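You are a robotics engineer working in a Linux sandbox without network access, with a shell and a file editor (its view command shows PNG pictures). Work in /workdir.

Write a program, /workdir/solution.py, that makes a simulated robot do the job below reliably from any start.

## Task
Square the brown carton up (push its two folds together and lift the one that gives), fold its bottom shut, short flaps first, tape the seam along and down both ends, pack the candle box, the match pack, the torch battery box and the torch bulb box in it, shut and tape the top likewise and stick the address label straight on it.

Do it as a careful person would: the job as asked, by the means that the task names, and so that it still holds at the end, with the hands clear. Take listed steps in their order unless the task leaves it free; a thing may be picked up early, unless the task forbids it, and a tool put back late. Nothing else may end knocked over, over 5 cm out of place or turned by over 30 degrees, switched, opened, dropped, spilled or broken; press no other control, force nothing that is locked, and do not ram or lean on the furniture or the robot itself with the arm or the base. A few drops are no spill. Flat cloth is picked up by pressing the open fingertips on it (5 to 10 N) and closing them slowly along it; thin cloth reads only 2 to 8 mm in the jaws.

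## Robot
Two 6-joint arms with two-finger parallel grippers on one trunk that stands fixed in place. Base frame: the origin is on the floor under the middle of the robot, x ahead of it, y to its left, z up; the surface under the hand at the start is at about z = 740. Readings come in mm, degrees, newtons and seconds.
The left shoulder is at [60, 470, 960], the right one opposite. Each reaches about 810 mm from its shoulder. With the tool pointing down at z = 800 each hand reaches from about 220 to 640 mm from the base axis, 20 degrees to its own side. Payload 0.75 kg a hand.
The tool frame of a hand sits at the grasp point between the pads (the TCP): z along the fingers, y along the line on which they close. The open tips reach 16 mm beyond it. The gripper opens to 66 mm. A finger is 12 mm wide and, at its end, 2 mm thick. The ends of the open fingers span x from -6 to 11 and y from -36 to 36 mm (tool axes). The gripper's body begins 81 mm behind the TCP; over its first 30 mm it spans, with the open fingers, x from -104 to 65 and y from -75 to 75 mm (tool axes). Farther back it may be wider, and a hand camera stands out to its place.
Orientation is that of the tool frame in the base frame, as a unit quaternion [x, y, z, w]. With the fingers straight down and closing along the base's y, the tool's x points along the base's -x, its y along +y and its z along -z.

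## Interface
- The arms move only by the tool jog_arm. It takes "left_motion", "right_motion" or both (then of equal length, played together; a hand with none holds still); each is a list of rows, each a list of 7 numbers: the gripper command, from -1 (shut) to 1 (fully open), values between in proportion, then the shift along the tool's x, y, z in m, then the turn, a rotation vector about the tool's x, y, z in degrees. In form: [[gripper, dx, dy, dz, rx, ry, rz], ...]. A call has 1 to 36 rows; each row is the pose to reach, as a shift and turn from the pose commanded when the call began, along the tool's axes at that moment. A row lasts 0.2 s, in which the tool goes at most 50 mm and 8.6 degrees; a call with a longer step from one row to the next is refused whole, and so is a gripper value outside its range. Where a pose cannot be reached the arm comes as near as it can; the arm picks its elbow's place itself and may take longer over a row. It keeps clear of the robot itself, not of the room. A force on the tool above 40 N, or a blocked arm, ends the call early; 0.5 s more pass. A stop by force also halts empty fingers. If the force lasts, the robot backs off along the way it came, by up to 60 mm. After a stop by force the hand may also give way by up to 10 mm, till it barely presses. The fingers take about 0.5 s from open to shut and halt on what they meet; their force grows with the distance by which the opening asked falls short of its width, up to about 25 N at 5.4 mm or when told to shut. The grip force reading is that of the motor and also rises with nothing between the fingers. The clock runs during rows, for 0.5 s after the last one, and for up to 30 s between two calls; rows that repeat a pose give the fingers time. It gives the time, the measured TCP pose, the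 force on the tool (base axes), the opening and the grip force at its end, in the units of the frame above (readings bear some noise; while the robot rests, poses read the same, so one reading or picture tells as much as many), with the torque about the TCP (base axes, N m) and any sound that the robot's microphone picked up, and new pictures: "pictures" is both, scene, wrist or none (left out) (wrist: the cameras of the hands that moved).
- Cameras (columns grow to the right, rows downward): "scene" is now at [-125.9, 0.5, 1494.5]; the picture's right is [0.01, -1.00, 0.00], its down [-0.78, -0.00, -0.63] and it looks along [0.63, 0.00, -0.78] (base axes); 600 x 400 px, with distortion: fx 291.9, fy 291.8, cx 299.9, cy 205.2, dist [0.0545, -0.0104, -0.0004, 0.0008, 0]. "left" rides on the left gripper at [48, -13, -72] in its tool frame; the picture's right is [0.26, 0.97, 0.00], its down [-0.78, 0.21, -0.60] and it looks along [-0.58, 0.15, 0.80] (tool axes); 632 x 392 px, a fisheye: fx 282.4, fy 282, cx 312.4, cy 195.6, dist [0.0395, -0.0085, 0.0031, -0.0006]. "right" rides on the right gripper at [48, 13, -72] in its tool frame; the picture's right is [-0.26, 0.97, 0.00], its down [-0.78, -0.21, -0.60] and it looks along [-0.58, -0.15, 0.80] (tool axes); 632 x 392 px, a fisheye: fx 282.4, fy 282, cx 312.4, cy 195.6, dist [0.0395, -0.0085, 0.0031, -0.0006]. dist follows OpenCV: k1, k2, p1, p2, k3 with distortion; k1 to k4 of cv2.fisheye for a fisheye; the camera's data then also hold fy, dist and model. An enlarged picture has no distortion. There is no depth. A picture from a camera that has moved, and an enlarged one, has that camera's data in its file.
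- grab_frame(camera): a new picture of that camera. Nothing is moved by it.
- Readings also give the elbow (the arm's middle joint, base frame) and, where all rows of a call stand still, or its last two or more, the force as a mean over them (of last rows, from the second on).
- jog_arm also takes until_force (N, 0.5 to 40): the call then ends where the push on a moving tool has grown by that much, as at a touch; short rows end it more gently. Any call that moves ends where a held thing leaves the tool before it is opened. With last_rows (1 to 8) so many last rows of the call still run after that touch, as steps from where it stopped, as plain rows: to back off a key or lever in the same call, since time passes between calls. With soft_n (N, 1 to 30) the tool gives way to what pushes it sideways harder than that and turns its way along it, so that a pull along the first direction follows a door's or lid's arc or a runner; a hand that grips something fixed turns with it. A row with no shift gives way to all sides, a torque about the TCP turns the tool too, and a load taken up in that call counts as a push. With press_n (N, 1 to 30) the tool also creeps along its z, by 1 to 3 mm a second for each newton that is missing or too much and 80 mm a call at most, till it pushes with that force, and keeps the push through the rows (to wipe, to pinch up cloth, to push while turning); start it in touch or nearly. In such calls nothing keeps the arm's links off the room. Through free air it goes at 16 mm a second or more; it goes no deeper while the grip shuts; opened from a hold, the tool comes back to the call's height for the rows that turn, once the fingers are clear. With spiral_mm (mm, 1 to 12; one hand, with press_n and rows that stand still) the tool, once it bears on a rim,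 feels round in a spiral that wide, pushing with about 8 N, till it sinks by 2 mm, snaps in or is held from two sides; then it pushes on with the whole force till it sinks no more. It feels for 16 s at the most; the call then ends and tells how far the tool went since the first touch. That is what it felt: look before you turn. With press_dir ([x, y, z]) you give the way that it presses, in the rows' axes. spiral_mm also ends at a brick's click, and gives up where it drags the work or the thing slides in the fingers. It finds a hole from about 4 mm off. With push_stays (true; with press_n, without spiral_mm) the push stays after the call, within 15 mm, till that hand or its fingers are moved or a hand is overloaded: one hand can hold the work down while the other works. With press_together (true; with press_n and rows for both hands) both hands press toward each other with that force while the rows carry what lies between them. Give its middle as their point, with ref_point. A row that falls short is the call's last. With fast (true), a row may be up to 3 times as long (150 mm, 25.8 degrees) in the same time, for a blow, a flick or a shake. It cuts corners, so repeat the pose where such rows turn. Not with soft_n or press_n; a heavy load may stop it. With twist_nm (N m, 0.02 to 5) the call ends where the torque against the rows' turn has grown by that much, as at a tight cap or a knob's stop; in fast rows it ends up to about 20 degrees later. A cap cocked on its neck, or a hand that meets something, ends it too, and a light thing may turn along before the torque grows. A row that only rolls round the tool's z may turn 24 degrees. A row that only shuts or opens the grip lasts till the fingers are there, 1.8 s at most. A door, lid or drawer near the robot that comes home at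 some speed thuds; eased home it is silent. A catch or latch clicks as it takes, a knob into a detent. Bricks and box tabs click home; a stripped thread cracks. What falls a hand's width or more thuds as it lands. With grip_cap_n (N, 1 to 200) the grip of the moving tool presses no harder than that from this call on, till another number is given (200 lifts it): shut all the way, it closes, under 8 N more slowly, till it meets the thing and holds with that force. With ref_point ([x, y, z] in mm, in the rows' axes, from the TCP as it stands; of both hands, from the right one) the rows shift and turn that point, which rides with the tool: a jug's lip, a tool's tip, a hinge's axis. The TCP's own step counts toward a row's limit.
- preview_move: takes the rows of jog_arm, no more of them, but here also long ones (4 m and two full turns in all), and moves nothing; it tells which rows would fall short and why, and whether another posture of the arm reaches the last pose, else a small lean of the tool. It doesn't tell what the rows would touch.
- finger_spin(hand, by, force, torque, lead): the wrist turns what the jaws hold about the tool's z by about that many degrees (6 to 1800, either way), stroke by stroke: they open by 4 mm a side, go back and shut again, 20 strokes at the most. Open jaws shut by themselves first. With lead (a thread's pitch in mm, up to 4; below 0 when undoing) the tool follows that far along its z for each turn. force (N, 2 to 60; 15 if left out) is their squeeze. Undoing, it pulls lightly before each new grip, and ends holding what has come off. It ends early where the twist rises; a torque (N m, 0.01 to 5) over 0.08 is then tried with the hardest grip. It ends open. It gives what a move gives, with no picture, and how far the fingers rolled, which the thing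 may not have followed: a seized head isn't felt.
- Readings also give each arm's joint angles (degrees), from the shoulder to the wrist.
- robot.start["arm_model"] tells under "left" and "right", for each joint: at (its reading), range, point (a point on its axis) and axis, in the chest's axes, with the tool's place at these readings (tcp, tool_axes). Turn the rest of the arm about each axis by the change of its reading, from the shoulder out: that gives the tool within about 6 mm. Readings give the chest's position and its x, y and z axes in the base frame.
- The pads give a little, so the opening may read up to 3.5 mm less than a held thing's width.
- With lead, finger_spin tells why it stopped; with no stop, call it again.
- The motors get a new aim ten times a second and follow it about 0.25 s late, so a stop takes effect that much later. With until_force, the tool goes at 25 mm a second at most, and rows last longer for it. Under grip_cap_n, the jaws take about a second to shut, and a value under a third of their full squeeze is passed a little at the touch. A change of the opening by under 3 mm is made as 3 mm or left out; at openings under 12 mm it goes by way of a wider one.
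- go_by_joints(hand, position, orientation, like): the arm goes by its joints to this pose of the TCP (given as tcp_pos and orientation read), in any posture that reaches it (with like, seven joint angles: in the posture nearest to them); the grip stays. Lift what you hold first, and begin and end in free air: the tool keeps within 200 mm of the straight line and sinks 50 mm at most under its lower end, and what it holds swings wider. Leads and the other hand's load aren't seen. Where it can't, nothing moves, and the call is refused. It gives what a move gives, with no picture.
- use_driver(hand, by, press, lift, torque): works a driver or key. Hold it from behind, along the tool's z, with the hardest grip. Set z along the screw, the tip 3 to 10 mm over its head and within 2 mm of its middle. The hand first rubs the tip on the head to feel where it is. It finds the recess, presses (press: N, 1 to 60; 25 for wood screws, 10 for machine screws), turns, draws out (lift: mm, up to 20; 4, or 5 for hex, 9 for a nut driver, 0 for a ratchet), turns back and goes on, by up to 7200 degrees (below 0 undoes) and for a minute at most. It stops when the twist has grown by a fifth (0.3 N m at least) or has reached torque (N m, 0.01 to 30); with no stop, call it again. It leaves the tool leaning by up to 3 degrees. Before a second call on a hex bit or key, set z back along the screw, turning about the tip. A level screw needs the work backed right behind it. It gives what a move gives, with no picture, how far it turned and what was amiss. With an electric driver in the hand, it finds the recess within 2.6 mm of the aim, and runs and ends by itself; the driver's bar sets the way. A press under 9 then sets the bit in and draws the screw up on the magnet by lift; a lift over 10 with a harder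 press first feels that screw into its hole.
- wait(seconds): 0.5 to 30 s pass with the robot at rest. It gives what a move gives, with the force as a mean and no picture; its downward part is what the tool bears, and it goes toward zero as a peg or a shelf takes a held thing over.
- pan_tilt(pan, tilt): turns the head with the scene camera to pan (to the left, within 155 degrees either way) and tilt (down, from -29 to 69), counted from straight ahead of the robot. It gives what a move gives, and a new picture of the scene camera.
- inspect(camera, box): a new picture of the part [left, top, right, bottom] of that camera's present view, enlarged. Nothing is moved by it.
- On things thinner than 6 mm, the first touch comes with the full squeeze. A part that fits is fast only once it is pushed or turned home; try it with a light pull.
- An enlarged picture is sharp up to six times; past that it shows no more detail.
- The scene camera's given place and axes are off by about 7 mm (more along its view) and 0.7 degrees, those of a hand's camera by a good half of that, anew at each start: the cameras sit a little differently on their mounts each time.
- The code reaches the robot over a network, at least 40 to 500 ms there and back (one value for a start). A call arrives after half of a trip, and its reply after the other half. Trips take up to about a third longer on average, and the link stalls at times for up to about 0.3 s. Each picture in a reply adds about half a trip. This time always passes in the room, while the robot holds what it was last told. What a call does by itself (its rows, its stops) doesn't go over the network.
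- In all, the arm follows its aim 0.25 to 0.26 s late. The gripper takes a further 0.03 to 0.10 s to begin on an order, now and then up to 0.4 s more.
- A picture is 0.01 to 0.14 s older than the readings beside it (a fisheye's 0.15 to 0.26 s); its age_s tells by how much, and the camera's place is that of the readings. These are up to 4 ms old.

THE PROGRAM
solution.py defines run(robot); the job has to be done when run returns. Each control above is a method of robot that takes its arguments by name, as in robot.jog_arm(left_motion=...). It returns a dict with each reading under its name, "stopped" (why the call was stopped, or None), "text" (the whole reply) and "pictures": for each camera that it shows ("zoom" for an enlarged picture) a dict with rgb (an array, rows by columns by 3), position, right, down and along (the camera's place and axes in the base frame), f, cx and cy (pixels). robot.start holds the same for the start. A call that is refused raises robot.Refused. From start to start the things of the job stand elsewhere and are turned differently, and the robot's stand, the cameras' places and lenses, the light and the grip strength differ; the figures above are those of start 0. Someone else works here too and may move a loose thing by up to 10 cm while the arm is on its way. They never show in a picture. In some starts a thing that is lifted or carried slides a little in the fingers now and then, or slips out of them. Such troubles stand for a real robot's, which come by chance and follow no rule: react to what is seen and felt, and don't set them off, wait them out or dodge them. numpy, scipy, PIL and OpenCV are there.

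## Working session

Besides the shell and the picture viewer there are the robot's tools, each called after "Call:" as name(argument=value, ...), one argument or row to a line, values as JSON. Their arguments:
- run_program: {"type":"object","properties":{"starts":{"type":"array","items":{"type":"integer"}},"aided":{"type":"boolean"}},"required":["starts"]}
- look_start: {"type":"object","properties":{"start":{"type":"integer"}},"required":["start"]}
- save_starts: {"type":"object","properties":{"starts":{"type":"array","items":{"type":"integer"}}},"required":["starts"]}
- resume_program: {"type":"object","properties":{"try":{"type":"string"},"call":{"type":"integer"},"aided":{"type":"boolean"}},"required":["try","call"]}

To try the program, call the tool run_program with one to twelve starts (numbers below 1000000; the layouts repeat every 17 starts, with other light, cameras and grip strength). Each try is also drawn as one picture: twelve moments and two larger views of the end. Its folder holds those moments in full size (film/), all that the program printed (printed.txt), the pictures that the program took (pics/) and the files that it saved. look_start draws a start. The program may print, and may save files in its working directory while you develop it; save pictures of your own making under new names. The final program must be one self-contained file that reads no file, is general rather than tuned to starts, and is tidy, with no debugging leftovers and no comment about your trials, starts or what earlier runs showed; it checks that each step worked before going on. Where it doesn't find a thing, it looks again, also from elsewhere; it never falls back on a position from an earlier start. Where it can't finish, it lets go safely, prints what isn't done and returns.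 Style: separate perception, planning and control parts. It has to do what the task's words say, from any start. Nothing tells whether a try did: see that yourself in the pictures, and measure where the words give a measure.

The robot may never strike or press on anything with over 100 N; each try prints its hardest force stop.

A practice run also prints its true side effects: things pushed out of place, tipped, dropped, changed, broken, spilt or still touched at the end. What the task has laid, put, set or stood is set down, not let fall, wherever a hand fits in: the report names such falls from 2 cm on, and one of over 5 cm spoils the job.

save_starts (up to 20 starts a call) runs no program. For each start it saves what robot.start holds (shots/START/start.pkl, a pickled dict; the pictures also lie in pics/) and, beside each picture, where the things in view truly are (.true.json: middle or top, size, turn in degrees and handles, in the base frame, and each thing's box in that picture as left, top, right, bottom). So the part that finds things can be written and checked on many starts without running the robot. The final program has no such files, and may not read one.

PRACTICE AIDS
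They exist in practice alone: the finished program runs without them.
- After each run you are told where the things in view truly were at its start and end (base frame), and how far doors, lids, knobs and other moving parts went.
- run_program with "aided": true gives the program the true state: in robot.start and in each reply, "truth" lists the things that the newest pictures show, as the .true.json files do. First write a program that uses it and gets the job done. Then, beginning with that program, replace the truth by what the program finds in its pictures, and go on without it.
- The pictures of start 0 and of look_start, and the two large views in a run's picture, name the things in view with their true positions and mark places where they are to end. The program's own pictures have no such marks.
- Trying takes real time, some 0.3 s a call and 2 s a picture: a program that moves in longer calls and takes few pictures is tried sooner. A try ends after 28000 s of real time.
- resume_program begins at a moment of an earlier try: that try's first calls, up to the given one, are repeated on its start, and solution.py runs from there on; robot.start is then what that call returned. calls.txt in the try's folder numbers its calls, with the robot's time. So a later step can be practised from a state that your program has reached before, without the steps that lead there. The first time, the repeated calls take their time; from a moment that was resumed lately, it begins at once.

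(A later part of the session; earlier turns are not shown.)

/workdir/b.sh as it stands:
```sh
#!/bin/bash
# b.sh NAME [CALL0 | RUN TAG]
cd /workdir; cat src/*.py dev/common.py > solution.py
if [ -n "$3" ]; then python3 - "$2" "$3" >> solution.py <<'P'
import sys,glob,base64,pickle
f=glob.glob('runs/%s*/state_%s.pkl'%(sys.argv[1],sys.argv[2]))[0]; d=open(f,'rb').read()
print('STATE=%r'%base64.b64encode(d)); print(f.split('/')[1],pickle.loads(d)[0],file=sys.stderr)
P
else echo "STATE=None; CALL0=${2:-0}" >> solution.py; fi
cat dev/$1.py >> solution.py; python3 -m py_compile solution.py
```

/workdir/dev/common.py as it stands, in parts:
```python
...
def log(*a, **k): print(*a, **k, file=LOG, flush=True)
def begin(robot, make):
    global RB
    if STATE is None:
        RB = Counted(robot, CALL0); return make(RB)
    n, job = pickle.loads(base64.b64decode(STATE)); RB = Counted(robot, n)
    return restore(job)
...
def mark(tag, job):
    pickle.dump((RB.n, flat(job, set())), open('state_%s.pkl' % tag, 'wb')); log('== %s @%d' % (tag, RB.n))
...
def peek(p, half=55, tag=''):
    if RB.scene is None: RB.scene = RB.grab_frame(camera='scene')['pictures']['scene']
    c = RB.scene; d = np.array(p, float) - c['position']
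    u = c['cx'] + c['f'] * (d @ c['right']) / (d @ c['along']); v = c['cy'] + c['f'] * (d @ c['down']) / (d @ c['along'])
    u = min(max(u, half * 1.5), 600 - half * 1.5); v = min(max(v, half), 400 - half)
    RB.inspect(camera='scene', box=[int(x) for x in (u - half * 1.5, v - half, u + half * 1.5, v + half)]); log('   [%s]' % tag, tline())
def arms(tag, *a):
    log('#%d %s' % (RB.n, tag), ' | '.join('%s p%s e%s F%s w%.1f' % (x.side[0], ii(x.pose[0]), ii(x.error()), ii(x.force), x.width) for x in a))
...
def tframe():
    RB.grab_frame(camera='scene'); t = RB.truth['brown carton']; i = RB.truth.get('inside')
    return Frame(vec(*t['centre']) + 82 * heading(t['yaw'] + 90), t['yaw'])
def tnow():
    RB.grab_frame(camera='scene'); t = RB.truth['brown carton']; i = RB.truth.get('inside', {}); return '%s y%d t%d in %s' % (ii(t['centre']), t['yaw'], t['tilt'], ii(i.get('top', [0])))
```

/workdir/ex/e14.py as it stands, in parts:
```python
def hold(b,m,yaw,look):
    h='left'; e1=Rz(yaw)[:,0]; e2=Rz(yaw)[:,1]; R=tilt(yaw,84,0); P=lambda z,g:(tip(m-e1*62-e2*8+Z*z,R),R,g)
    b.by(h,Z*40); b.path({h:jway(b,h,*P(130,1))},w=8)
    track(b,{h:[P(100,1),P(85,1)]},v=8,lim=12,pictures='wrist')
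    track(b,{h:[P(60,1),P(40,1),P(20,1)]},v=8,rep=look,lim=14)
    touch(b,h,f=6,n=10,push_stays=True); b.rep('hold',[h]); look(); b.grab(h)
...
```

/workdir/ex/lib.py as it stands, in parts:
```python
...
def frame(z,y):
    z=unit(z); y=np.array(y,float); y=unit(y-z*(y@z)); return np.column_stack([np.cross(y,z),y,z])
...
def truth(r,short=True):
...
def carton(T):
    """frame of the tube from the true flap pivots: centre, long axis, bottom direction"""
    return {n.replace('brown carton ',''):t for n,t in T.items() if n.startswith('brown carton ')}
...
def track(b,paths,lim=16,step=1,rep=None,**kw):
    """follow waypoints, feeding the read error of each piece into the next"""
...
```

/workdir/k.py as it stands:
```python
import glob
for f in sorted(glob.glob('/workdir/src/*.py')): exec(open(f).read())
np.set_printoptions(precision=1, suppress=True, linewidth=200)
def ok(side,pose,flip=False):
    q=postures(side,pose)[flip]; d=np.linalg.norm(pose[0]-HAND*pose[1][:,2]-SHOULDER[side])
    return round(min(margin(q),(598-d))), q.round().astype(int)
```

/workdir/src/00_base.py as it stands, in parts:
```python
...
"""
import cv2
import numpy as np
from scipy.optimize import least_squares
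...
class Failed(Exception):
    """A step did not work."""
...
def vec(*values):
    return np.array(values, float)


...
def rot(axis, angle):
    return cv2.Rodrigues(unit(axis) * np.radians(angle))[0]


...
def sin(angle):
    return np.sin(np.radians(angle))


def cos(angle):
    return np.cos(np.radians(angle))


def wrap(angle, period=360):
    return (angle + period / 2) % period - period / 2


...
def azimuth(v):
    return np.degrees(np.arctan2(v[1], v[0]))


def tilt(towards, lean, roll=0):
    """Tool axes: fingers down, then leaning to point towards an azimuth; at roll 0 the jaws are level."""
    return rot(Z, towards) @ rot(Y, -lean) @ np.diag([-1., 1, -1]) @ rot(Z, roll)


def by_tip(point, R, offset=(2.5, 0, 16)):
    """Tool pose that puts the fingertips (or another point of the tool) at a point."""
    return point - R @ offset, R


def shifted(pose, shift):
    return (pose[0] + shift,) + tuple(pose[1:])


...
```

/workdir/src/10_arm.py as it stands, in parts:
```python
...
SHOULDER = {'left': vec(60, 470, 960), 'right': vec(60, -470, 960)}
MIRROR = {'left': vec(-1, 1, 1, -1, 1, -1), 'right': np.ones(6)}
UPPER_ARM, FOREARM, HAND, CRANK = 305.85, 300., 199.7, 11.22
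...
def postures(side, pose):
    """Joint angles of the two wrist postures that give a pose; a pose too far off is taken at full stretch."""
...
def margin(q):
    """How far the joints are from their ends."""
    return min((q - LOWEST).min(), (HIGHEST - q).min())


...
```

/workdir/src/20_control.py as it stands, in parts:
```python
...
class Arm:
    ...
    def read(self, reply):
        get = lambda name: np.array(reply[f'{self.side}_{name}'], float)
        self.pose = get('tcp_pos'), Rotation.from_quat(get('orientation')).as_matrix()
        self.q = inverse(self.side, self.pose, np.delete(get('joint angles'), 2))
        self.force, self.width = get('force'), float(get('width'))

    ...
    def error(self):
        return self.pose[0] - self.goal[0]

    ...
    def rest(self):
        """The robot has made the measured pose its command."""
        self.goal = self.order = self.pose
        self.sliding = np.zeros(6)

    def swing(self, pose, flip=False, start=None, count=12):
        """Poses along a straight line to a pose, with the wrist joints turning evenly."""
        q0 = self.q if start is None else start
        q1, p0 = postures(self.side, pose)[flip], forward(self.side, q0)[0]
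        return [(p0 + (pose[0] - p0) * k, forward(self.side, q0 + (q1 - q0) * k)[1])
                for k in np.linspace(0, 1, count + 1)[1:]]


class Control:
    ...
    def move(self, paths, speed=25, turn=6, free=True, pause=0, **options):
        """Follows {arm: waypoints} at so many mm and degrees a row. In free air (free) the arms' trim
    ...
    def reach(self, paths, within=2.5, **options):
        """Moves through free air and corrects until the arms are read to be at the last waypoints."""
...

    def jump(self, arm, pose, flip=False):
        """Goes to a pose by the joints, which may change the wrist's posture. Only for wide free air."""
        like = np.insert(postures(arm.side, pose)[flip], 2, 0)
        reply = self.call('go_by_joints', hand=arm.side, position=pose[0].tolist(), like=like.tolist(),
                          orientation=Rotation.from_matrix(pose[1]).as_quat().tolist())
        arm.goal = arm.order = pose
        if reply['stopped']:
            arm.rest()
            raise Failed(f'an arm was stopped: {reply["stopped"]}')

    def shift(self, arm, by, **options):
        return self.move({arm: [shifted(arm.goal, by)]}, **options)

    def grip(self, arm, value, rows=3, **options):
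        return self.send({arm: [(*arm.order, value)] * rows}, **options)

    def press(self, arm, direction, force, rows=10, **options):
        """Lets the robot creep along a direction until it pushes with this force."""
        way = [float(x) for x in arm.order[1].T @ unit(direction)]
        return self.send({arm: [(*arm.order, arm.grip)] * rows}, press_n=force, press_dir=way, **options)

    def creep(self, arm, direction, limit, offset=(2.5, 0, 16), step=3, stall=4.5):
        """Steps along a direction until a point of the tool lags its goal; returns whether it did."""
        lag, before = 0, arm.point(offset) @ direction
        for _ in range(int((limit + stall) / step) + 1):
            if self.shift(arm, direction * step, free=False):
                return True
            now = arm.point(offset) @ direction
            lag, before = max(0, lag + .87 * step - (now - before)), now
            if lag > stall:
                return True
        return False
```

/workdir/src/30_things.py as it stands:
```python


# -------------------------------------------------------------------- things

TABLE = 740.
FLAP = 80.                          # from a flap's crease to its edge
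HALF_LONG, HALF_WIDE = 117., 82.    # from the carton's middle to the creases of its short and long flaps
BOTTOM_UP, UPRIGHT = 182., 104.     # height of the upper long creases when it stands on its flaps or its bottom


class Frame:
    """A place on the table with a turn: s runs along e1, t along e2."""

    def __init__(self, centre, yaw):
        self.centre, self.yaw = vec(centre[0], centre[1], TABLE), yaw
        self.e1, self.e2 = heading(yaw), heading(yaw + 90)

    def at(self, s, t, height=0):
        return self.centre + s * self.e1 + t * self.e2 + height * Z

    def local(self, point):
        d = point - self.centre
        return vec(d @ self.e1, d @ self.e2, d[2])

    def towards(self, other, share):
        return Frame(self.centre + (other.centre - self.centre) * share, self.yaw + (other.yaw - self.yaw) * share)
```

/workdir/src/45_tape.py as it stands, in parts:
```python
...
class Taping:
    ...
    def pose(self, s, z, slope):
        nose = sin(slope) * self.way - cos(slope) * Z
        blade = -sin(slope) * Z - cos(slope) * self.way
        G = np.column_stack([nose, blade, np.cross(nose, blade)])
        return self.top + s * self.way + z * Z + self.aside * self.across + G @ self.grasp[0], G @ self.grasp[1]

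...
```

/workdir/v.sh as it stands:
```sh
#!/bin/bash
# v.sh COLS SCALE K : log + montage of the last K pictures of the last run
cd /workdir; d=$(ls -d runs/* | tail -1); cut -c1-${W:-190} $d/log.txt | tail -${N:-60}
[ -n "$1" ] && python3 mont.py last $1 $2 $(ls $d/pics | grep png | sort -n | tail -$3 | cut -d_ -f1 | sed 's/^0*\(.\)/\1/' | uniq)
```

```bash
cd /workdir
python3 - <<'E'
s=open('src/20_control.py').read()
s=s.replace('''    def jump(self''','''    def track(self, paths, lead=16, **options):
        """Follows waypoints against a load: what an arm lags at one is added to the next, up to the lead."""
        for waypoints in zip(*paths.values()):
            cut = self.move({arm: [shifted(to, np.clip(-arm.error(), -lead, lead))]
                             for arm, to in zip(paths, waypoints)}, free=False, **options)
            if cut:
                return cut
        return None

    def jump(self''')
s=s.replace('''    def creep(self''','''    def pinch(self, arm):
        """Shuts the jaws; returns whether they hold card."""
        self.grip(arm, -1, 5)
        return 1 < arm.width < 9

    def creep(self''')
open('src/20_control.py','w').write(s)
s=open('src/30_things.py').read()
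s=s.rstrip('\n')+'''


def on_flap(hinge, out, angle, radius, off=0):
    """A point beside a flap that is folded inward from upright by an angle; off counts from its outer face."""
    return hinge + radius * (Z * cos(angle) - out * sin(angle)) + off * (out * cos(angle) + Z * sin(angle))

'''
open('src/30_things.py','w').write(s)
E
cat > src/55_flip.py <<'E'

def rolled(frame, angle, length, clearance=0):
    """Middle and axes of a tube of this length that is rolled away from the robot over its long edges."""
    height = HALF_WIDE * abs(sin(angle)) + length / 2 * abs(cos(angle)) + clearance
    return frame.at(0, 0, height), rot(Z, frame.yaw) @ rot(X, -angle)


def quarter_turn(start, end, first, length):
    return [rolled(start.towards(end, k), first + 90 * k, length, 8 if k < 1 else 2) for k in np.linspace(0, 1, 10)[1:]]


def stand_up(control, lying, length, place):
    """Pinches the upper near flap of the lying carton and rolls it up onto its far end. Keeps hold."""
    arm = control.right

    def hand(body, dip, back=0):
        R = body[1] @ rot(X, -dip)
        return body[0] + body[1] @ vec(0, 1 - HALF_WIDE, 32 - length / 2) - back * R[:, 2], R

    body = rolled(lying, 90, length)
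    control.move({arm: [(*pose, .6) for pose in arm.swing(shifted(hand(body, 16, 70), Z * 80))]}, turn=8)
    control.reach({arm: [hand(body, 16, 70)]})
    control.move({arm: [hand(body, 16)]}, speed=10, free=False, pause=1)
    if not control.pinch(arm):
        raise Failed('the flap of the lying carton was missed')
    path = quarter_turn(lying, place, 90, length)
    control.move({arm: [hand(body, dip) for body, dip in zip(path, np.linspace(14, 0, 9))]}, speed=12, turn=5, free=False)


def lay_over(control, carton, lying):
    """Pinches the right end of the front flap that the carton stands on and rolls it onto its back."""
    arm, length = control.right, BOTTOM_UP + 2

    def hand(body, s=97, back=0, slant=40):
        R = body[1] @ tilt(180, 90 - slant)
        return body[0] + body[1] @ vec(s, 1 - HALF_WIDE, 30 - length / 2) - back * R[:, 2], R

    body = rolled(carton, 0, length)
    control.move({arm: [(*pose, 0.) for pose in arm.swing(shifted(hand(body, 150, 15), Z * 110))]}, turn=8)
    control.reach({arm: [hand(body, 150, 15)]}, speed=15)
    control.move({arm: [hand(body, 140), hand(body)]}, speed=5, free=False, pause=1)
    if not control.pinch(arm):
        raise Failed('the end of the front flap was missed')
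    left = control.left
    left.rest(); control.move({left: [shifted(left.pose, Z * 50), shifted(left.pose, vec(0, 250, 120))]})
    path = quarter_turn(carton, lying, 0, length)
    control.move({arm: [hand(body) for body in path]}, speed=12, turn=5, free=False)
    control.grip(arm, .3)
    control.move({arm: [hand(path[-1], 110, 45, 20), shifted(hand(path[-1], 110, 45, 20), Z * 90)]}, speed=15, turn=8)

E
cat > src/42_flaps.py <<'E'

def flare(control, carton):
    """Bends both long top flaps outward at once, so that a hand fits between them."""
    sides = {control.left: (1, tilt(carton.yaw - 12, 45)), control.right: (-1, tilt(carton.yaw + 90, 25, 0))}

    def hand(arm, angle, radius, off=7):
        sign, R = sides[arm]
        return (*by_tip(on_flap(carton.at(0, sign * HALF_WIDE, UPRIGHT), sign * carton.e2, -angle, radius, -off), R), -1)

    for arm in sides:
        control.move({arm: [(*pose, -1) for pose in arm.swing(hand(arm, 0, 135, 25))]}, turn=8)
    control.reach({arm: [hand(arm, 0, 100, 25), hand(arm, 0, 58, 25)] for arm in sides}, speed=12); peek(carton.at(0,0,100),70)
    for angles in ((0,20,40),(55,70),(82,)):
        control.track({arm: [hand(arm, angle, 58) for angle in angles] for arm in sides}, speed=7); peek(carton.at(0,0,100),70); arms('flare',*sides)
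    control.move({arm: [hand(arm, 50, 58, 15), hand(arm, 30, 100, 25), hand(arm, 20, 150, 25)] for arm in sides}, speed=15)

E
cat > dev/a3.py <<'E'
def tup():
    RB.grab_frame(camera='scene'); t = RB.truth['inside']; return Frame(t['top'], wrap(t['yaw']+39,180)-39)
@guarded
def run(robot):
    global CTL
    c,=begin(robot,Control); L,R=c.left,c.right; CTL=c
    K=tframe()
    RL=tilt(-88,70); pl=by_tip(K.at(-5,40,184),RL)
    c.move({L:[p+(-1,) for p in L.swing(shifted(pl,Z*70))]}); c.reach({L:[shifted(pl,Z*25)]}); c.press(L,-Z,22,14,push_stays=True)
    LY=Frame((360,-175),-75); P=Frame((350,-150),-39)
    lay_over(c,K,LY); log(tnow())
    stand_up(c,Frame(LY.at(-20,0),-75),184,P); peek(P.at(0,0,100),75); log(tnow())
    c.grip(R,0); c.shift(R,Z*70); mark('upright',[c])
    K=tup(); log(K.centre,K.yaw); flare(c,K); peek(P.at(0,0,100),70); log(tnow()); mark('flared',[c])
E
./b.sh a3 065 laid; python3 - <<'E'
exec(open('/workdir/k.py').read())
K=Frame((350,-150),-39)
for side,sign,R in (('left',1,tilt(-51,45)),('right',-1,tilt(51,25))):
    print([ok(side,by_tip(on_flap(K.at(0,sign*82,104),sign*K.e2,-a,r,-o),R)) for a,r,o in ((0,135,25),(0,58,25),(82,58,7),(20,150,25))])
E
```

```text
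[(36, array([ 63,  34,  64, -14,  38,  20])), (32, array([ 63,  38,  72, -19,  27,  26])), (33, array([ 54,  37,  84, -10,  15,  12])), (41, array([58, 29, 70, -8, 37, 11]))]
[(59, array([ 46, -11, 119,   3,  48,  -6])), (50, array([ 46,  -4, 128,   4,  32,  -8])), (31, array([ 44, -13, 147,   8,  21, -14])), (52, array([ 45, -22, 126,   3,  52,  -7]))]065_start7 341
```

Call:
resume_program(
  try="065_start7",
  call=341,
  aided=true,
)

```text
start 7: the program ran to its end; ended at 761 s after 47 calls; force stops 0; side effects: none; picture: runs/073_start7/film.png
truly, at the start (base frame, mm): brown carton middle [330.0, -265.0, 742.0], turned -90.0 degrees; candle box middle [289.0, 45.0, 758.0], turned -2.0 degrees; brown carton inside top [285.0, -265.0, 823.0], turned -90.0 degrees; match pack middle [525.0, -58.0, 755.0], turned 92.0 degrees; torch battery box middle [397.0, 58.0, 755.0], turned -83.0 degrees; torch bulb box middle [463.0, 220.0, 757.0], turned -5.0 degrees; address label middle [541.0, 89.0, 815.0], turned -95.0 degrees; brown carton left wall middle [330.0, -230.0, 748.0], turned to 2.0 degrees (shut 90.0, open 0.0); brown carton left top flap middle [417.0, -231.0, 748.0], turned to 0.0 degrees (shut 90.0, open 0.0); brown carton left bottom flap middle [243.0, -230.0, 748.0], turned to 0.0 degrees (shut 90.0, open 0.0); brown carton front top flap middle [421.0, -266.0, 742.0], turned to 0.0 degrees (shut 90.0, open 0.0); brown carton front bottom flap middle [238.0, -265.0, 742.0], turned to 0.0 degrees (shut 90.0, open 0.0); label feeder middle [566.0, 87.0, 777.0], turned -95.0 degrees; brown carton back wall middle [328.0, -425.0, 751.0], turned to 178.0 degrees (shut 90.0, open 0.0); brown carton back top flap middle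 [420.0, -426.0, 751.0], turned to 0.0 degrees (shut 90.0, open 0.0); brown carton back bottom flap middle [237.0, -425.0, 751.0], turned to 0.0 degrees (shut 90.0, open 0.0)
truly, at the end (base frame, mm): brown carton middle [396.0, -93.0, 792.0], turned -40.0 degrees; candle box middle [287.0, 50.0, 758.0], turned -1.0 degrees; brown carton inside top [344.0, -156.0, 748.0], turned -40.0 degrees; match pack middle [525.0, -58.0, 755.0], turned 92.0 degrees; torch battery box middle [397.0, 58.0, 755.0], turned -83.0 degrees; torch bulb box middle [463.0, 220.0, 757.0], turned -5.0 degrees; address label middle [541.0, 89.0, 815.0], turned -95.0 degrees; brown carton back top flap middle [270.0, -235.0, 874.0], turned to -40.3 degrees (shut 90.0, open 0.0); brown carton front top flap middle [413.0, -71.0, 873.0], turned to -43.2 degrees (shut 90.0, open 0.0); brown carton right top flap middle [429.0, -226.0, 880.0], turned to 4.8 degrees (shut 90.0, open 0.0); brown carton left top flap middle [252.0, -80.0, 880.0], turned to 0.7 degrees (shut 90.0, open 0.0); brown carton back wall middle [287.0, -215.0, 792.0], turned to 87.8 degrees (shut 90.0, open 0.0); brown carton right wall middle [431.0, -229.0, 792.0], turned to 92.1 degrees (shut 90.0, open 0.0); brown carton left wall middle [251.0, -80.0, 792.0], turned to 92.1 degrees (shut 90.0, open 0.0); brown carton back bottom flap middle [313.0, -184.0, 742.0], turned to 90.2 degrees (shut 90.0, open 0.0); brown carton front bottom flap middle [370.0, -124.0, 742.0], turned to 90.1 degrees (shut 90.0, open 0.0)
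truly, parts that move: brown carton left wall turns from 90 (shut) to 0 (open) degrees: 2 at the start, 2 to 92.2 on the way, 92.1 at the end; brown carton left top flap turns from 90 (shut) to 0 (open) degrees: 0 at the start, 0 to 0.7 on the way, 0.7 at the end; brown carton left bottom flap turns from 90 (shut) to 0 (open) degrees: 0 at the start, 0 to 90 on the way, 89.9 at the end; brown carton front top flap turns from 90 (shut) to 0 (open) degrees: 0 at the start, -83.9 to 1.4 on the way, -43.2 at the end; brown carton front bottom flap turns from 90 (shut) to 0 (open) degrees: 0 at the start, 0 to 90.2 on the way, 90.1 at the end; brown carton back wall turns from 90 (shut) to 0 (open) degrees: 178 at the start, 87.8 to 178 on the way, 87.8 at the end; brown carton back top flap turns from 90 (shut) to 0 (open) degrees: 0 at the start, -77.8 to 1.3 on the way, -40.3 at the end; brown carton back bottom flap turns from 90 (shut) to 0 (open) degrees: 0 at the start, 0 to 90.3 on the way, 90.2 at the end
```

```bash
cd /workdir; ./v.sh 4 0.42 8
```

```text
(394,-129,905) y-76 t180 in (438,-118,824)
   [] btf=0; carton (398,-88,792) y-39 t90; fbf=90; ftf=0; lbf=90; ltf=0; lw=92; rbf=90; rtf=4; rw=92
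(398,-88,792) y-39 t90 in (347,-152,748)
== upright @368
[ 347. -151.  740.] -39.0
  !#370 None ['left hand out of reach, approached as far as the arm can: row 8 (row 8: the arm would meet the other arm; short by 7.0 mm and 3.0 degrees)']
   [] bbf=90; btf=0; bw=87; carton (398,-88,793) y-39 t90; fbf=90; ftf=0; ltf=0; lw=92; rtf=4; rw=92
   [] bbf=90; btf=-35; bw=87; carton (395,-91,792) y-39 t90; fbf=90; ftf=-39; ltf=0; lw=92; rtf=4; rw=92
#380 flare l p(408,-54,906) e(-21,-14,7) F(4,-17,-2) w0.0 | r p(273,-242,910) e(1,5,5) F(8,10,2) w0.0
   [] bbf=90; btf=-70; bw=87; carton (396,-93,792) y-40 t90; fbf=90; ftf=-72; ltf=0; lw=92; rtf=4; rw=92
#383 flare l p(431,-34,885) e(-10,-11,11) F(0,-4,7) w0.0 | r p(260,-260,883) e(3,4,4) F(1,4,9) w0.0
   [] bbf=90; btf=-77; bw=87; carton (396,-93,792) y-40 t90; fbf=90; ftf=-83; ltf=0; lw=92; rtf=4; rw=92
#385 flare l p(438,-27,869) e(0,-2,8) F(1,-3,7) w0.0 | r p(258,-262,876) e(3,4,6) F(5,4,8) w0.0
   [] bbf=90; btf=-40; bw=87; carton (396,-93,792) y-40 t90; fbf=90; ftf=-43; ltf=0; lw=92; rtf=4; rw=92
(396,-93,792) y-40 t90 in (344,-156,748)
== flared @388
runs/073_start7 (1008, 336) 8
```

View /workdir/m.png

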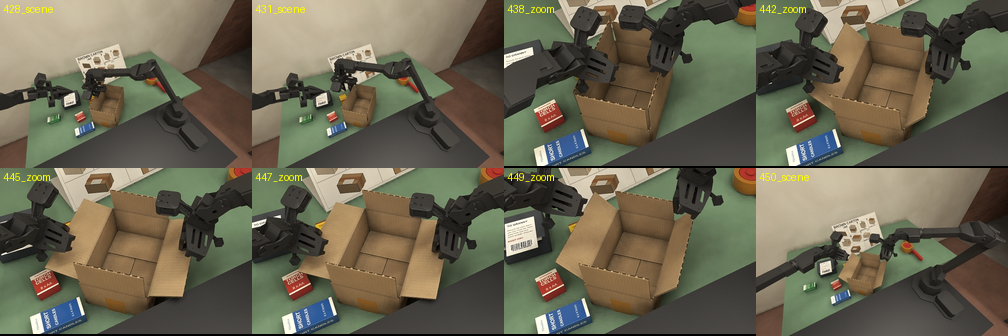

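```bash
cd /workdir
python3 - <<'E'
s=open('src/30_things.py').read()
s=s.rstrip('\n')+'''


BOXES = {'candle box': (50, 115, 36), 'torch bulb box': (40, 70, 34),
         'match pack': (52, 74, 30), 'torch battery box': (54, 60, 31)}


class Block:
    """An upright cuboid on the table: its frame and its size along e1, e2 and up."""

    def __init__(self, frame, size):
        self.frame, self.size = frame, vec(*size)

    def distance(self, points):
        """How far the nearest of these points is outside it."""
        d = points - self.frame.centre
        return np.max([abs(d @ self.frame.e1) - self.size[0] / 2, abs(d @ self.frame.e2) - self.size[1] / 2,
                       d[:, 2] - self.size[2]], axis=0).min()

    def outline(self):
        return np.array([self.frame.at(s * self.size[0], t * self.size[1])
                         for s in np.linspace(-.5, .5, 5) for t in np.linspace(-.5, .5, 5)])

    def gap(self, other):
        return min(self.distance(other.outline()), other.distance(self.outline()))


BASE_PLATE = Block(Frame((-135, 0), 0), (600, 1600, 93))

'''
open('src/30_things.py','w').write(s)
s=open('src/00_base.py').read()
s=s.replace("import cv2\n","from itertools import product\n\nimport cv2\n")
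open('src/00_base.py','w').write(s)
E
cat > src/38_plan.py <<'E'

# ------------------------------------------------------------------ planning

WORK = Frame((350, -155), -39)          # where both hands reach the standing carton and the gun can pass over it
RELAY = Frame((268, 92), -20)           # where the left hand leaves a box for the right one
WORK_ZONE = [Block(Frame((365, -160), 0), (420, 330, 200)), Block(RELAY, (130, 150, 200))]
ARM_REACH = 592.

FINGERS = [(x, y * (35 + (16 - z) / 4), z) for x in (-8, 12) for y in (-1, 1) for z in (16, -4, -30, -55)]
PALM = [*product((-22, 22), (-75, -38, 0, 38, 75), (-81, -111)), *product((-104, -65), (-24, 24), (-81, -135)),
        *product((40, 65), (-30, 30), (-62, -111)), *product((-35, 35), (-35, 35), (-150, -200))]
HAND_POINTS = np.array(FINGERS + PALM, float)


def freedom(side, pose):
    """Degrees or millimetres that a pose leaves to the arm's limits."""
    stretch = np.linalg.norm(pose[0] - HAND * pose[1][:, 2] - SHOULDER[side])
    q = postures(side, pose)[0]
    return min(margin(q) - 6, ARM_REACH - stretch, stretch - 215)


def clearance(side, pose, blocks):
    """How far the hand and the forearm stay from these blocks and from the robot's base plate."""
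    wrist = pose[0] - HAND * pose[1][:, 2]
    q = postures(side, pose)[0] * MIRROR[side]
    forearm = rot(Z, q[0]) @ rot(Y, q[1] + q[2]) @ Z
    points = np.vstack([pose[0] + HAND_POINTS @ pose[1].T,
                        [wrist - k * forearm - 28 * Z for k in range(0, 301, 40)]])
    return min(block.distance(points) for block in [BASE_PLATE, *blocks])


class Grasp:
    """A way to take a box from above by its long sides. The hand leans along the box towards one end;
    for more reach it may be turned or canted against the box, which the closing jaws then set straight."""

    def __init__(self, side, end, lean, roll=0, turn=0, cant=0):
        self.side, self.end, self.lean, self.roll, self.turn, self.cant = side, end, lean, roll, turn, cant

    def holding(self, box, turn=0, cant=0):
        R = tilt(box.frame.yaw + 90 * self.end + turn, self.lean) @ rot(X, cant) @ rot(Z, self.roll)
        return by_tip(box.frame.at(0, 0, box.size[2] - 19), R, (2.5, 0, 14))

    def taking(self, box):
        return self.holding(box, self.turn, self.cant)

    def cost(self):
        return abs(self.lean - 12) / 2 + abs(self.turn) + 2 * abs(self.cant) + self.roll / 30

    def fits(self, box):
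        return box.size[0] / cos(self.turn) + 14 * sin(abs(self.turn)) + 20 * sin(abs(self.cant)) < 59

    def is_free(self, pose, blocks, room):
        return (all(freedom(self.side, shifted(pose, Z * up)) > 0 for up in (0, 70))
                and clearance(self.side, pose, blocks) > room)


def grasps(side):
    choices = product((1, -1), (12, 0, 22, 32, 42), (0, 180), (0, -11, 11, -22, 22, -32, 32), (0, -12, 12))
    return sorted((Grasp(side, *choice) for choice in choices), key=Grasp.cost)


def plan_transfer(side, box, places, blocks):
    """The plainest grasp that takes a box to one of these places, and that place; or None."""
    for room in (10, 3):
        for grasp in grasps(side):
            if grasp.fits(box) and grasp.is_free(grasp.taking(box), blocks, room):
                for place in places:
                    if grasp.is_free(grasp.holding(Block(place, box.size)), blocks, room):
                        return grasp, place
    return None


def relay_places(turns):
    return [Frame(RELAY.centre, RELAY.yaw + turn + half) for turn in turns for half in (0, 180)]


def parking_places(box, blocks):
    """Free places for a box on the left, the nearest first, with the box pointing to the left shoulder."""
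    spots = sorted((vec(x, y, TABLE) for x in range(280, 461, 30) for y in range(90, 421, 30)),
                   key=lambda spot: np.linalg.norm(spot - box.frame.centre))
    places = [Frame(spot, azimuth(spot - SHOULDER['left']) + 90) for spot in spots]
    places = [place for place in places if all(Block(place, box.size).gap(block) > 35 for block in blocks)
              and all(Block(place, box.size).gap(zone) > 5 for zone in WORK_ZONE)]
    return [Frame(place.centre, place.yaw + half) for place in places[:6] for half in (0, 180)]

E
cat > t8.py <<'E'
exec(open('k.py').read())
import json,time,pickle
CART=[Block(Frame(WORK.centre,WORK.yaw),(240,170,184)),Block(WORK,(234,280,168))]
for n in range(17):
    T=json.load(open(glob.glob('shots/%d/pics/*scene*.true.json'%n)[0])); T={t['name']:t for t in (T if isinstance(T,list) else T['things'])}
    f=T['address label']; F=Frame(f['centre'],f['yaw']); fd=Block(Frame(F.at(0,14),F.yaw),(122,146,76))
    B={k:Block(Frame(T[k]['centre'],T[k]['yaw']),BOXES[k]) for k in BOXES}
    o='%2d'%n; t0=time.time()
    d=lambda g:'%s%d/%d/%d/%d'%(g.side[0],g.lean,g.turn,g.cant,g.roll)
    for it in range(10):
        todo=[k for k in B if any(B[k].gap(z)<0 for z in WORK_ZONE) or not plan_transfer('left',B[k],relay_places((0,-10,10)),[fd]+CART)]
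        if not todo: break
        for k in sorted(todo,key=lambda k:-B[k].frame.centre[1]):
            oth=[fd]+[B[j] for j in B if j!=k]
            p=plan_transfer('left',B[k],parking_places(B[k],oth),oth) or (all(WORK_ZONE[1].gap(b)>0 for b in B.values()) and plan_transfer('right',B[k],relay_places((0,-20,20,-45,45,90)),oth))
            if p: B[k]=Block(p[1],B[k].size); o+=' %s:%s'%(k.split()[-2][:3],d(p[0])); break
        else: o+=' STUCK %s'%todo; break
    o+=' ||'
    for k in list(B):
        oth=[fd]+[B[j] for j in B if j!=k]+CART
        p=plan_transfer('left',B[k],relay_places((0,-10,10)),oth); o+=' '+(d(p[0]) if p else 'NONE'); B.pop(k)
    print(o,'%.1fs'%(time.time()-t0))
g=Grasp('right',1,8); b=Block(RELAY,BOXES['candle box']); print(freedom('right',g.taking(b)),clearance('right',g.taking(b),CART),ok('right',g.taking(b)))
E
python3 t8.py
```

```text
 0 bat:l12/0/0/0 mat:l12/0/0/0 bul:l42/-32/0/180 || l42/0/0/0 l12/0/0/0 l12/0/0/0 l12/0/0/0 0.4s
 1 can:l12/0/0/0 mat:l12/0/0/0 STUCK ['torch bulb box'] || l12/0/0/0 NONE l22/0/0/0 l12/0/0/0 1.3s
 2 can:l12/0/0/0 bul:r22/0/0/0 bul:l12/0/0/0 || l12/0/0/0 l12/0/0/0 l12/0/0/0 l12/0/0/0 0.3s
 3 bat:l12/0/0/0 bul:l12/0/0/0 can:r12/0/0/0 can:l12/0/0/0 || l12/0/0/0 l12/0/0/0 l42/0/0/0 l12/0/0/0 0.6s
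 4 mat:l12/0/0/0 can:l22/0/0/0 bul:r12/0/0/0 bul:l12/0/0/0 || l12/0/0/0 l12/0/0/0 l12/0/0/0 l12/0/0/0 0.5s
 5 mat:l12/0/0/0 can:l12/0/0/0 bul:l32/-32/12/180 || l12/0/0/0 l12/0/0/0 l12/0/0/0 l12/0/-12/180 0.4s
 6 bul:l42/0/0/180 can:l12/0/0/0 || l12/0/0/0 l12/0/0/0 l12/0/0/0 l12/0/0/0 0.3s
 7 can:l12/0/0/0 mat:r22/0/0/0 mat:l12/0/0/0 || l12/0/0/0 l12/0/0/0 l12/0/0/0 l0/0/12/0 0.5s
 8 bat:l12/0/0/0 mat:l12/0/0/0 can:r22/0/-12/0 can:l12/0/0/0 || l12/0/0/0 l12/0/0/0 l12/0/0/0 l12/0/0/0 0.4s
 9 mat:l12/0/0/0 can:l12/0/12/0 bul:r12/0/0/0 bul:l12/0/0/0 || l12/0/0/0 l12/0/0/0 l12/0/0/0 l12/0/0/0 0.5s
10 mat:l12/0/0/0 can:l12/0/0/0 bul:l42/0/0/180 || l12/0/0/0 l12/0/0/0 l12/0/0/0 l12/0/0/0 0.7s
11 mat:l12/0/0/0 can:l12/0/0/0 bul:r32/0/0/0 bul:l12/0/0/180 || l12/0/0/0 l12/0/0/180 l12/0/0/0 l12/0/0/0 0.3s
12 bat:l12/0/0/0 || l22/0/0/0 l12/11/-12/0 l12/0/0/0 l12/0/0/0 0.3s
13 bat:l12/0/0/0 mat:l12/0/0/0 bul:r42/22/-12/0 bul:l12/0/0/0 can:l22/-11/0/0 || l12/0/0/0 l12/0/0/0 l12/0/0/0 l12/0/0/0 0.7s
14 mat:l12/0/0/0 can:r12/0/0/0 can:l12/0/0/0 bul:r42/22/0/0 bul:l12/0/0/0 || l12/0/0/0 l12/0/0/0 l12/0/0/0 l12/0/0/0 1.0s
15 bul:l12/0/0/0 || l12/0/0/0 l12/0/0/0 l0/0/0/0 l12/0/0/0 0.1s
16 can:l12/0/0/0 mat:l12/0/0/0 || l12/0/0/0 l12/0/0/0 l12/0/0/0 l12/0/0/0 0.2s
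5.151862042298205 19.303625977744787 (11, array([70, 59, 50,  0, 63,  0]))
```

```bash
cd /workdir; cat > dev/c1.py <<'E'
def oblocks():
    T=RB.truth; f=T['address label']; F=Frame(f['centre'],f['yaw'])
    return Block(Frame(F.at(0,14),F.yaw),(122,146,76)),{k:Block(Frame(T[k]['centre'],T[k]['yaw']),BOXES[k]) for k in BOXES}
def opick(c,arm,g,box,name):
    p=g.taking(box)
    c.move({arm:[x+(1,) for x in arm.swing(shifted(p,Z*130))]},turn=8); c.reach({arm:[shifted(p,Z*60)]}); RB.grab_frame(camera=arm.side)
    c.reach({arm:[p]},speed=12); RB.grab_frame(camera=arm.side); rec(arm,name,'open'); c.grip(arm,-1,7,grip_cap_n=14); arms('grip '+name,arm); RB.grab_frame(camera=arm.side); rec(arm,name,'shut')
    c.shift(arm,Z*150)
D=[]
def rec(arm,name,tag):
    t=RB.truth.get(name)
    if t: D.append(dict(side=arm.side,pose=arm.pose,q=arm.q,t=t,tag=tag,w=arm.width)); pickle.dump(D,open('cal.pkl','wb'))
@guarded
def run(robot):
    c=begin(robot,Control); L,R=c.left,c.right; rng=np.random.default_rng(1)
    RB.grab_frame(camera='scene'); fd,B=oblocks()
    for arm,name in ((R,'torch bulb box'),(L,'match pack')):
        oth=[fd]+[B[j] for j in B if j!=name]
        if arm is R:
            g,pl=plan_transfer('left',B[name],relay_places((0,-10,10)),oth) if all(B[j].gap(WORK_ZONE[1])>-25 for j in B if j!=name) and not plan_transfer('right',B[name],[B[name].frame],oth) else (None,None)
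            if g:
                opick(c,L,g,B[name],name); B[name]=Block(pl,B[name].size); p=g.holding(B[name])
                c.move({L:L.swing(shifted(p,Z*120))}); c.reach({L:[shifted(p,Z*4)]}); c.grip(L,1); c.move({L:[shifted(p,Z*120),shifted(p,vec(0,200,200))]})
            else: c.move({L:[shifted(L.pose,vec(0,250,0))]})
        g,pl=plan_transfer(arm.side,B[name],[B[name].frame],oth); opick(c,arm,g,B[name],name)
        n=0
        while n<26:
            p=vec(rng.uniform(260,500),rng.uniform(-330,-60) if arm is R else rng.uniform(-200,150),rng.uniform(860,1000))
            Rr=tilt(rng.uniform(0,141) if arm is R else rng.uniform(-100,-20),rng.choice([0,10,25,45,65]),rng.choice([0,0,0,90,-90]))
            q=postures(arm.side,(p,Rr))[0]
            if freedom(arm.side,(p,Rr))<5 or q[4]<20 or clearance(arm.side,(p,Rr),[fd])<30 or abs(q[3])>110: continue
            n+=1; c.move({arm:arm.swing((p,Rr))},speed=45,turn=8); RB.grab_frame(camera=arm.side); rec(arm,name,'air')
        if arm is R: c.move({R:R.swing((vec(380,-480,1000),tilt(0,0)))},speed=45,turn=8)
E
./b.sh c1
```

```text
(no output)
```

Call:
run_program(
  starts=[3,9,2],
  aided=true,
)

```text
start 3: the program ran to its end; ended at 278 s after 124 calls; force stops 0; side effects: gp matches is still touched; gp lamp is still touched; picture: runs/074_start3/film.png
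truly, at the start (base frame, mm): brown carton middle [440.0, -270.0, 742.0], turned -90.0 degrees; candle box middle [497.0, -68.0, 758.0], turned -76.0 degrees; brown carton inside top [395.0, -270.0, 823.0], turned -90.0 degrees; match pack middle [437.0, 113.0, 755.0], turned 179.0 degrees; torch battery box middle [341.0, 155.0, 755.0], turned 71.0 degrees; torch bulb box middle [322.0, -9.0, 757.0], turned -62.0 degrees; address label middle [535.0, 50.0, 815.0], turned -90.0 degrees; brown carton front bottom flap middle [349.0, -270.0, 742.0], turned to 0.0 degrees (shut 90.0, open 0.0); brown carton left bottom flap middle [353.0, -235.0, 748.0], turned to 0.0 degrees (shut 90.0, open 0.0); brown carton left wall middle [440.0, -235.0, 748.0], turned to 2.0 degrees (shut 90.0, open 0.0); brown carton back bottom flap middle [349.0, -430.0, 751.0], turned to 0.0 degrees (shut 90.0, open 0.0); brown carton back wall middle [440.0, -430.0, 751.0], turned to 178.0 degrees (shut 90.0, open 0.0); brown carton left top flap middle [527.0, -235.0, 748.0], turned to 0.0 degrees (shut 90.0, open 0.0); brown carton front top flap middle [531.0, -270.0, 742.0], turned to 0.0 degrees (shut 90.0, open 0.0); brown carton back top flap middle [531.0, -430.0, 751.0], turned to 0.0 degrees (shut 90.0, open 0.0); label feeder middle [561.0, 50.0, 777.0], turned -90.0 degrees
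truly, at the end (base frame, mm): brown carton middle [440.0, -270.0, 742.0], turned -90.0 degrees; candle box middle [497.0, -68.0, 758.0], turned -76.0 degrees; brown carton inside top [395.0, -270.0, 823.0], turned -90.0 degrees; match pack middle [496.0, 143.0, 923.0], turned 102.0 degrees; torch battery box middle [341.0, 155.0, 755.0], turned 71.0 degrees; torch bulb box middle [380.0, -475.0, 985.0], turned -92.0 degrees; address label middle [535.0, 50.0, 815.0], turned -90.0 degrees; label feeder middle [561.0, 50.0, 777.0], turned -90.0 degrees; brown carton back bottom flap middle [349.0, -430.0, 751.0], turned to 0.0 degrees (shut 90.0, open 0.0); brown carton back wall middle [440.0, -430.0, 751.0], turned to 178.0 degrees (shut 90.0, open 0.0); brown carton back top flap middle [531.0, -430.0, 751.0], turned to 0.0 degrees (shut 90.0, open 0.0); red tape gun middle [454.0, -663.0, 769.0], turned 5.0 degrees; brown carton front bottom flap middle [349.0, -270.0, 742.0], turned to 0.0 degrees (shut 90.0, open 0.0); brown carton left bottom flap middle [353.0, -235.0, 748.0], turned to 0.0 degrees (shut 90.0, open 0.0); brown carton left wall middle [440.0, -235.0, 748.0], turned to 2.0 degrees (shut 90.0, open 0.0); brown carton front top flap middle [531.0, -270.0, 742.0], turned to 0.0 degrees (shut 90.0, open 0.0)
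truly, parts that move: brown carton front bottom flap turns from 90 (shut) to 0 (open) degrees: 0 at the start, 0 to 0 on the way, 0 at the end; brown carton left bottom flap turns from 90 (shut) to 0 (open) degrees: 0 at the start, 0 to 0 on the way, 0 at the end; brown carton left wall turns from 90 (shut) to 0 (open) degrees: 2 at the start, 2 to 2 on the way, 2 at the end; brown carton back bottom flap turns from 90 (shut) to 0 (open) degrees: 0 at the start, 0 to 0 on the way, 0 at the end; brown carton back wall turns from 90 (shut) to 0 (open) degrees: 178 at the start, 178 to 178 on the way, 178 at the end; brown carton left top flap turns from 90 (shut) to 0 (open) degrees: 0 at the start, 0 to 0 on the way, 0 at the end; brown carton front top flap turns from 90 (shut) to 0 (open) degrees: 0 at the start, 0 to 0 on the way, 0 at the end; brown carton back top flap turns from 90 (shut) to 0 (open) degrees: 0 at the start, 0 to 0 on the way, 0 at the end

start 9: the program ran to its end; ended at 288 s after 125 calls; force stops 0; side effects: gp matches is still touched; gp lamp is still touched; picture: runs/074_start9/film.png
truly, at the start (base frame, mm): brown carton middle [440.0, -270.0, 742.0], turned -90.0 degrees; candle box middle [365.0, -85.0, 758.0], turned -88.0 degrees; brown carton inside top [395.0, -270.0, 823.0], turned -90.0 degrees; match pack middle [333.0, 119.0, 755.0], turned 178.0 degrees; torch battery box middle [444.0, 150.0, 755.0], turned 180.0 degrees; torch bulb box middle [498.0, -119.0, 757.0], turned 83.0 degrees; address label middle [535.0, 50.0, 815.0], turned -90.0 degrees; brown carton back wall middle [440.0, -430.0, 751.0], turned to 178.0 degrees (shut 90.0, open 0.0); brown carton back bottom flap middle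 [349.0, -430.0, 751.0], turned to 0.0 degrees (shut 90.0, open 0.0); brown carton back top flap middle [531.0, -430.0, 751.0], turned to 0.0 degrees (shut 90.0, open 0.0); brown carton front bottom flap middle [349.0, -270.0, 742.0], turned to 0.0 degrees (shut 90.0, open 0.0); brown carton left wall middle [440.0, -235.0, 748.0], turned to 2.0 degrees (shut 90.0, open 0.0); brown carton left bottom flap middle [353.0, -235.0, 748.0], turned to 0.0 degrees (shut 90.0, open 0.0); brown carton front top flap middle [531.0, -270.0, 742.0], turned to 0.0 degrees (shut 90.0, open 0.0); brown carton left top flap middle [527.0, -235.0, 748.0], turned to 0.0 degrees (shut 90.0, open 0.0); label feeder middle [561.0, 50.0, 777.0], turned -90.0 degrees
truly, at the end (base frame, mm): brown carton middle [440.0, -270.0, 742.0], turned -90.0 degrees; candle box middle [365.0, -85.0, 758.0], turned -88.0 degrees; brown carton inside top [395.0, -270.0, 823.0], turned -90.0 degrees; match pack middle [486.0, 135.0, 940.0], turned 103.0 degrees; torch battery box middle [444.0, 150.0, 755.0], turned 180.0 degrees; torch bulb box middle [380.0, -479.0, 985.0], turned 88.0 degrees; address label middle [535.0, 50.0, 815.0], turned -90.0 degrees; label feeder middle [561.0, 50.0, 777.0], turned -90.0 degrees; brown carton back bottom flap middle [349.0, -430.0, 751.0], turned to 0.0 degrees (shut 90.0, open 0.0); brown carton back wall middle [440.0, -430.0, 751.0], turned to 178.0 degrees (shut 90.0, open 0.0); brown carton back top flap middle [531.0, -430.0, 751.0], turned to 0.0 degrees (shut 90.0, open 0.0); red tape gun middle [454.0, -663.0, 769.0], turned 5.0 degrees; brown carton front bottom flap middle [349.0, -270.0, 742.0], turned to 0.0 degrees (shut 90.0, open 0.0); brown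 carton left bottom flap middle [353.0, -235.0, 748.0], turned to 0.0 degrees (shut 90.0, open 0.0); brown carton left wall middle [440.0, -235.0, 748.0], turned to 2.0 degrees (shut 90.0, open 0.0); brown carton front top flap middle [531.0, -270.0, 742.0], turned to 0.0 degrees (shut 90.0, open 0.0)
truly, parts that move: brown carton back wall turns from 90 (shut) to 0 (open) degrees: 178 at the start, 178 to 178 on the way, 178 at the end; brown carton back bottom flap turns from 90 (shut) to 0 (open) degrees: 0 at the start, 0 to 0 on the way, 0 at the end; brown carton back top flap turns from 90 (shut) to 0 (open) degrees: 0 at the start, 0 to 0 on the way, 0 at the end; brown carton front bottom flap turns from 90 (shut) to 0 (open) degrees: 0 at the start, 0 to 0 on the way, 0 at the end; brown carton left wall turns from 90 (shut) to 0 (open) degrees: 2 at the start, 2 to 2 on the way, 2 at the end; brown carton left bottom flap turns from 90 (shut) to 0 (open) degrees: 0 at the start, 0 to 0 on the way, 0 at the end; brown carton front top flap turns from 90 (shut) to 0 (open) degrees: 0 at the start, 0 to 0 on the way, 0 at the end; brown carton left top flap turns from 90 (shut) to 0 (open) degrees: 0 at the start, 0 to 0 on the way, 0 at the end

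start 2: the program ran to its end; ended at 290 s after 125 calls; force stops 0; side effects: gp matches is still touched; gp lamp is still touched; picture: runs/074_start2/film.png
truly, at the start (base frame, mm): brown carton middle [360.0, -188.0, 742.0], turned -84.0 degrees; candle box middle [331.0, 35.0, 758.0], turned -82.0 degrees; brown carton inside top [316.0, -192.0, 823.0], turned -84.0 degrees; match pack middle [423.0, 274.0, 755.0], turned 151.0 degrees; torch battery box middle [394.0, 131.0, 755.0], turned -91.0 degrees; torch bulb box middle [554.0, -69.0, 757.0], turned -68.0 degrees; address label middle [573.0, 160.0, 815.0], turned -67.0 degrees; brown carton back wall middle [377.0, -347.0, 751.0], turned to 178.0 degrees (shut 90.0, open 0.0); brown carton back bottom flap middle [286.0, -356.0, 751.0], turned to 0.0 degrees (shut 90.0, open 0.0); brown carton left wall middle [357.0, -153.0, 748.0], turned to 2.0 degrees (shut 90.0, open 0.0); brown carton back top flap middle [467.0, -338.0, 751.0], turned to 0.0 degrees (shut 90.0, open 0.0); brown carton front bottom flap middle [270.0, -197.0, 742.0], turned to 0.0 degrees (shut 90.0, open 0.0); brown carton left bottom flap middle [270.0, -162.0, 748.0], turned to 0.0 degrees (shut 90.0, open 0.0); brown carton front top flap middle [451.0, -178.0, 742.0], turned to 0.0 degrees (shut 90.0, open 0.0); brown carton left top flap middle [444.0, -144.0, 748.0], turned to 0.0 degrees (shut 90.0, open 0.0); label feeder middle [596.0, 170.0, 777.0], turned -67.0 degrees
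truly, at the end (base frame, mm): candle box middle [331.0, 35.0, 758.0], turned -82.0 degrees; brown carton inside top [316.0, -192.0, 823.0], turned -84.0 degrees; match pack middle [489.0, 140.0, 941.0], turned 102.0 degrees; torch battery box middle [394.0, 131.0, 755.0], turned -91.0 degrees; torch bulb box middle [379.0, -480.0, 991.0], turned -89.0 degrees; address label middle [573.0, 160.0, 815.0], turned -67.0 degrees; label feeder middle [596.0, 170.0, 777.0], turned -67.0 degrees; brown carton back wall middle [377.0, -347.0, 751.0], turned to 178.0 degrees (shut 90.0, open 0.0); brown carton back bottom flap middle [286.0, -356.0, 751.0], turned to 0.0 degrees (shut 90.0, open 0.0); brown carton back top flap middle [467.0, -338.0, 751.0], turned to 0.0 degrees (shut 90.0, open 0.0); red tape gun middle [552.0, -543.0, 769.0], turned -5.0 degrees; brown carton left top flap middle [444.0, -144.0, 748.0], turned to 0.0 degrees (shut 90.0, open 0.0); brown carton left wall middle [357.0, -153.0, 748.0], turned to 2.0 degrees (shut 90.0, open 0.0); brown carton front top flap middle [451.0, -178.0, 742.0], turned to 0.0 degrees (shut 90.0, open 0.0); brown carton front bottom flap middle [270.0, -197.0, 742.0], turned to 0.0 degrees (shut 90.0, open 0.0); brown carton left bottom flap middle [270.0, -162.0, 748.0], turned to 0.0 degrees (shut 90.0, open 0.0)
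truly, parts that move: brown carton back wall turns from 90 (shut) to 0 (open) degrees: 178 at the start, 178 to 178 on the way, 178 at the end; brown carton back bottom flap turns from 90 (shut) to 0 (open) degrees: 0 at the start, 0 to 0 on the way, 0 at the end; brown carton left wall turns from 90 (shut) to 0 (open) degrees: 2 at the start, 2 to 2 on the way, 2 at the end; brown carton back top flap turns from 90 (shut) to 0 (open) degrees: 0 at the start, 0 to 0 on the way, 0 at the end; brown carton front bottom flap turns from 90 (shut) to 0 (open) degrees: 0 at the start, 0 to 0 on the way, 0 at the end; brown carton left bottom flap turns from 90 (shut) to 0 (open) degrees: 0 at the start, 0 to 0 on the way, 0 at the end; brown carton front top flap turns from 90 (shut) to 0 (open) degrees: 0 at the start, 0 to 0 on the way, 0 at the end; brown carton left top flap turns from 90 (shut) to 0 (open) degrees: 0 at the start, 0 to 0 on the way, 0 at the end
```

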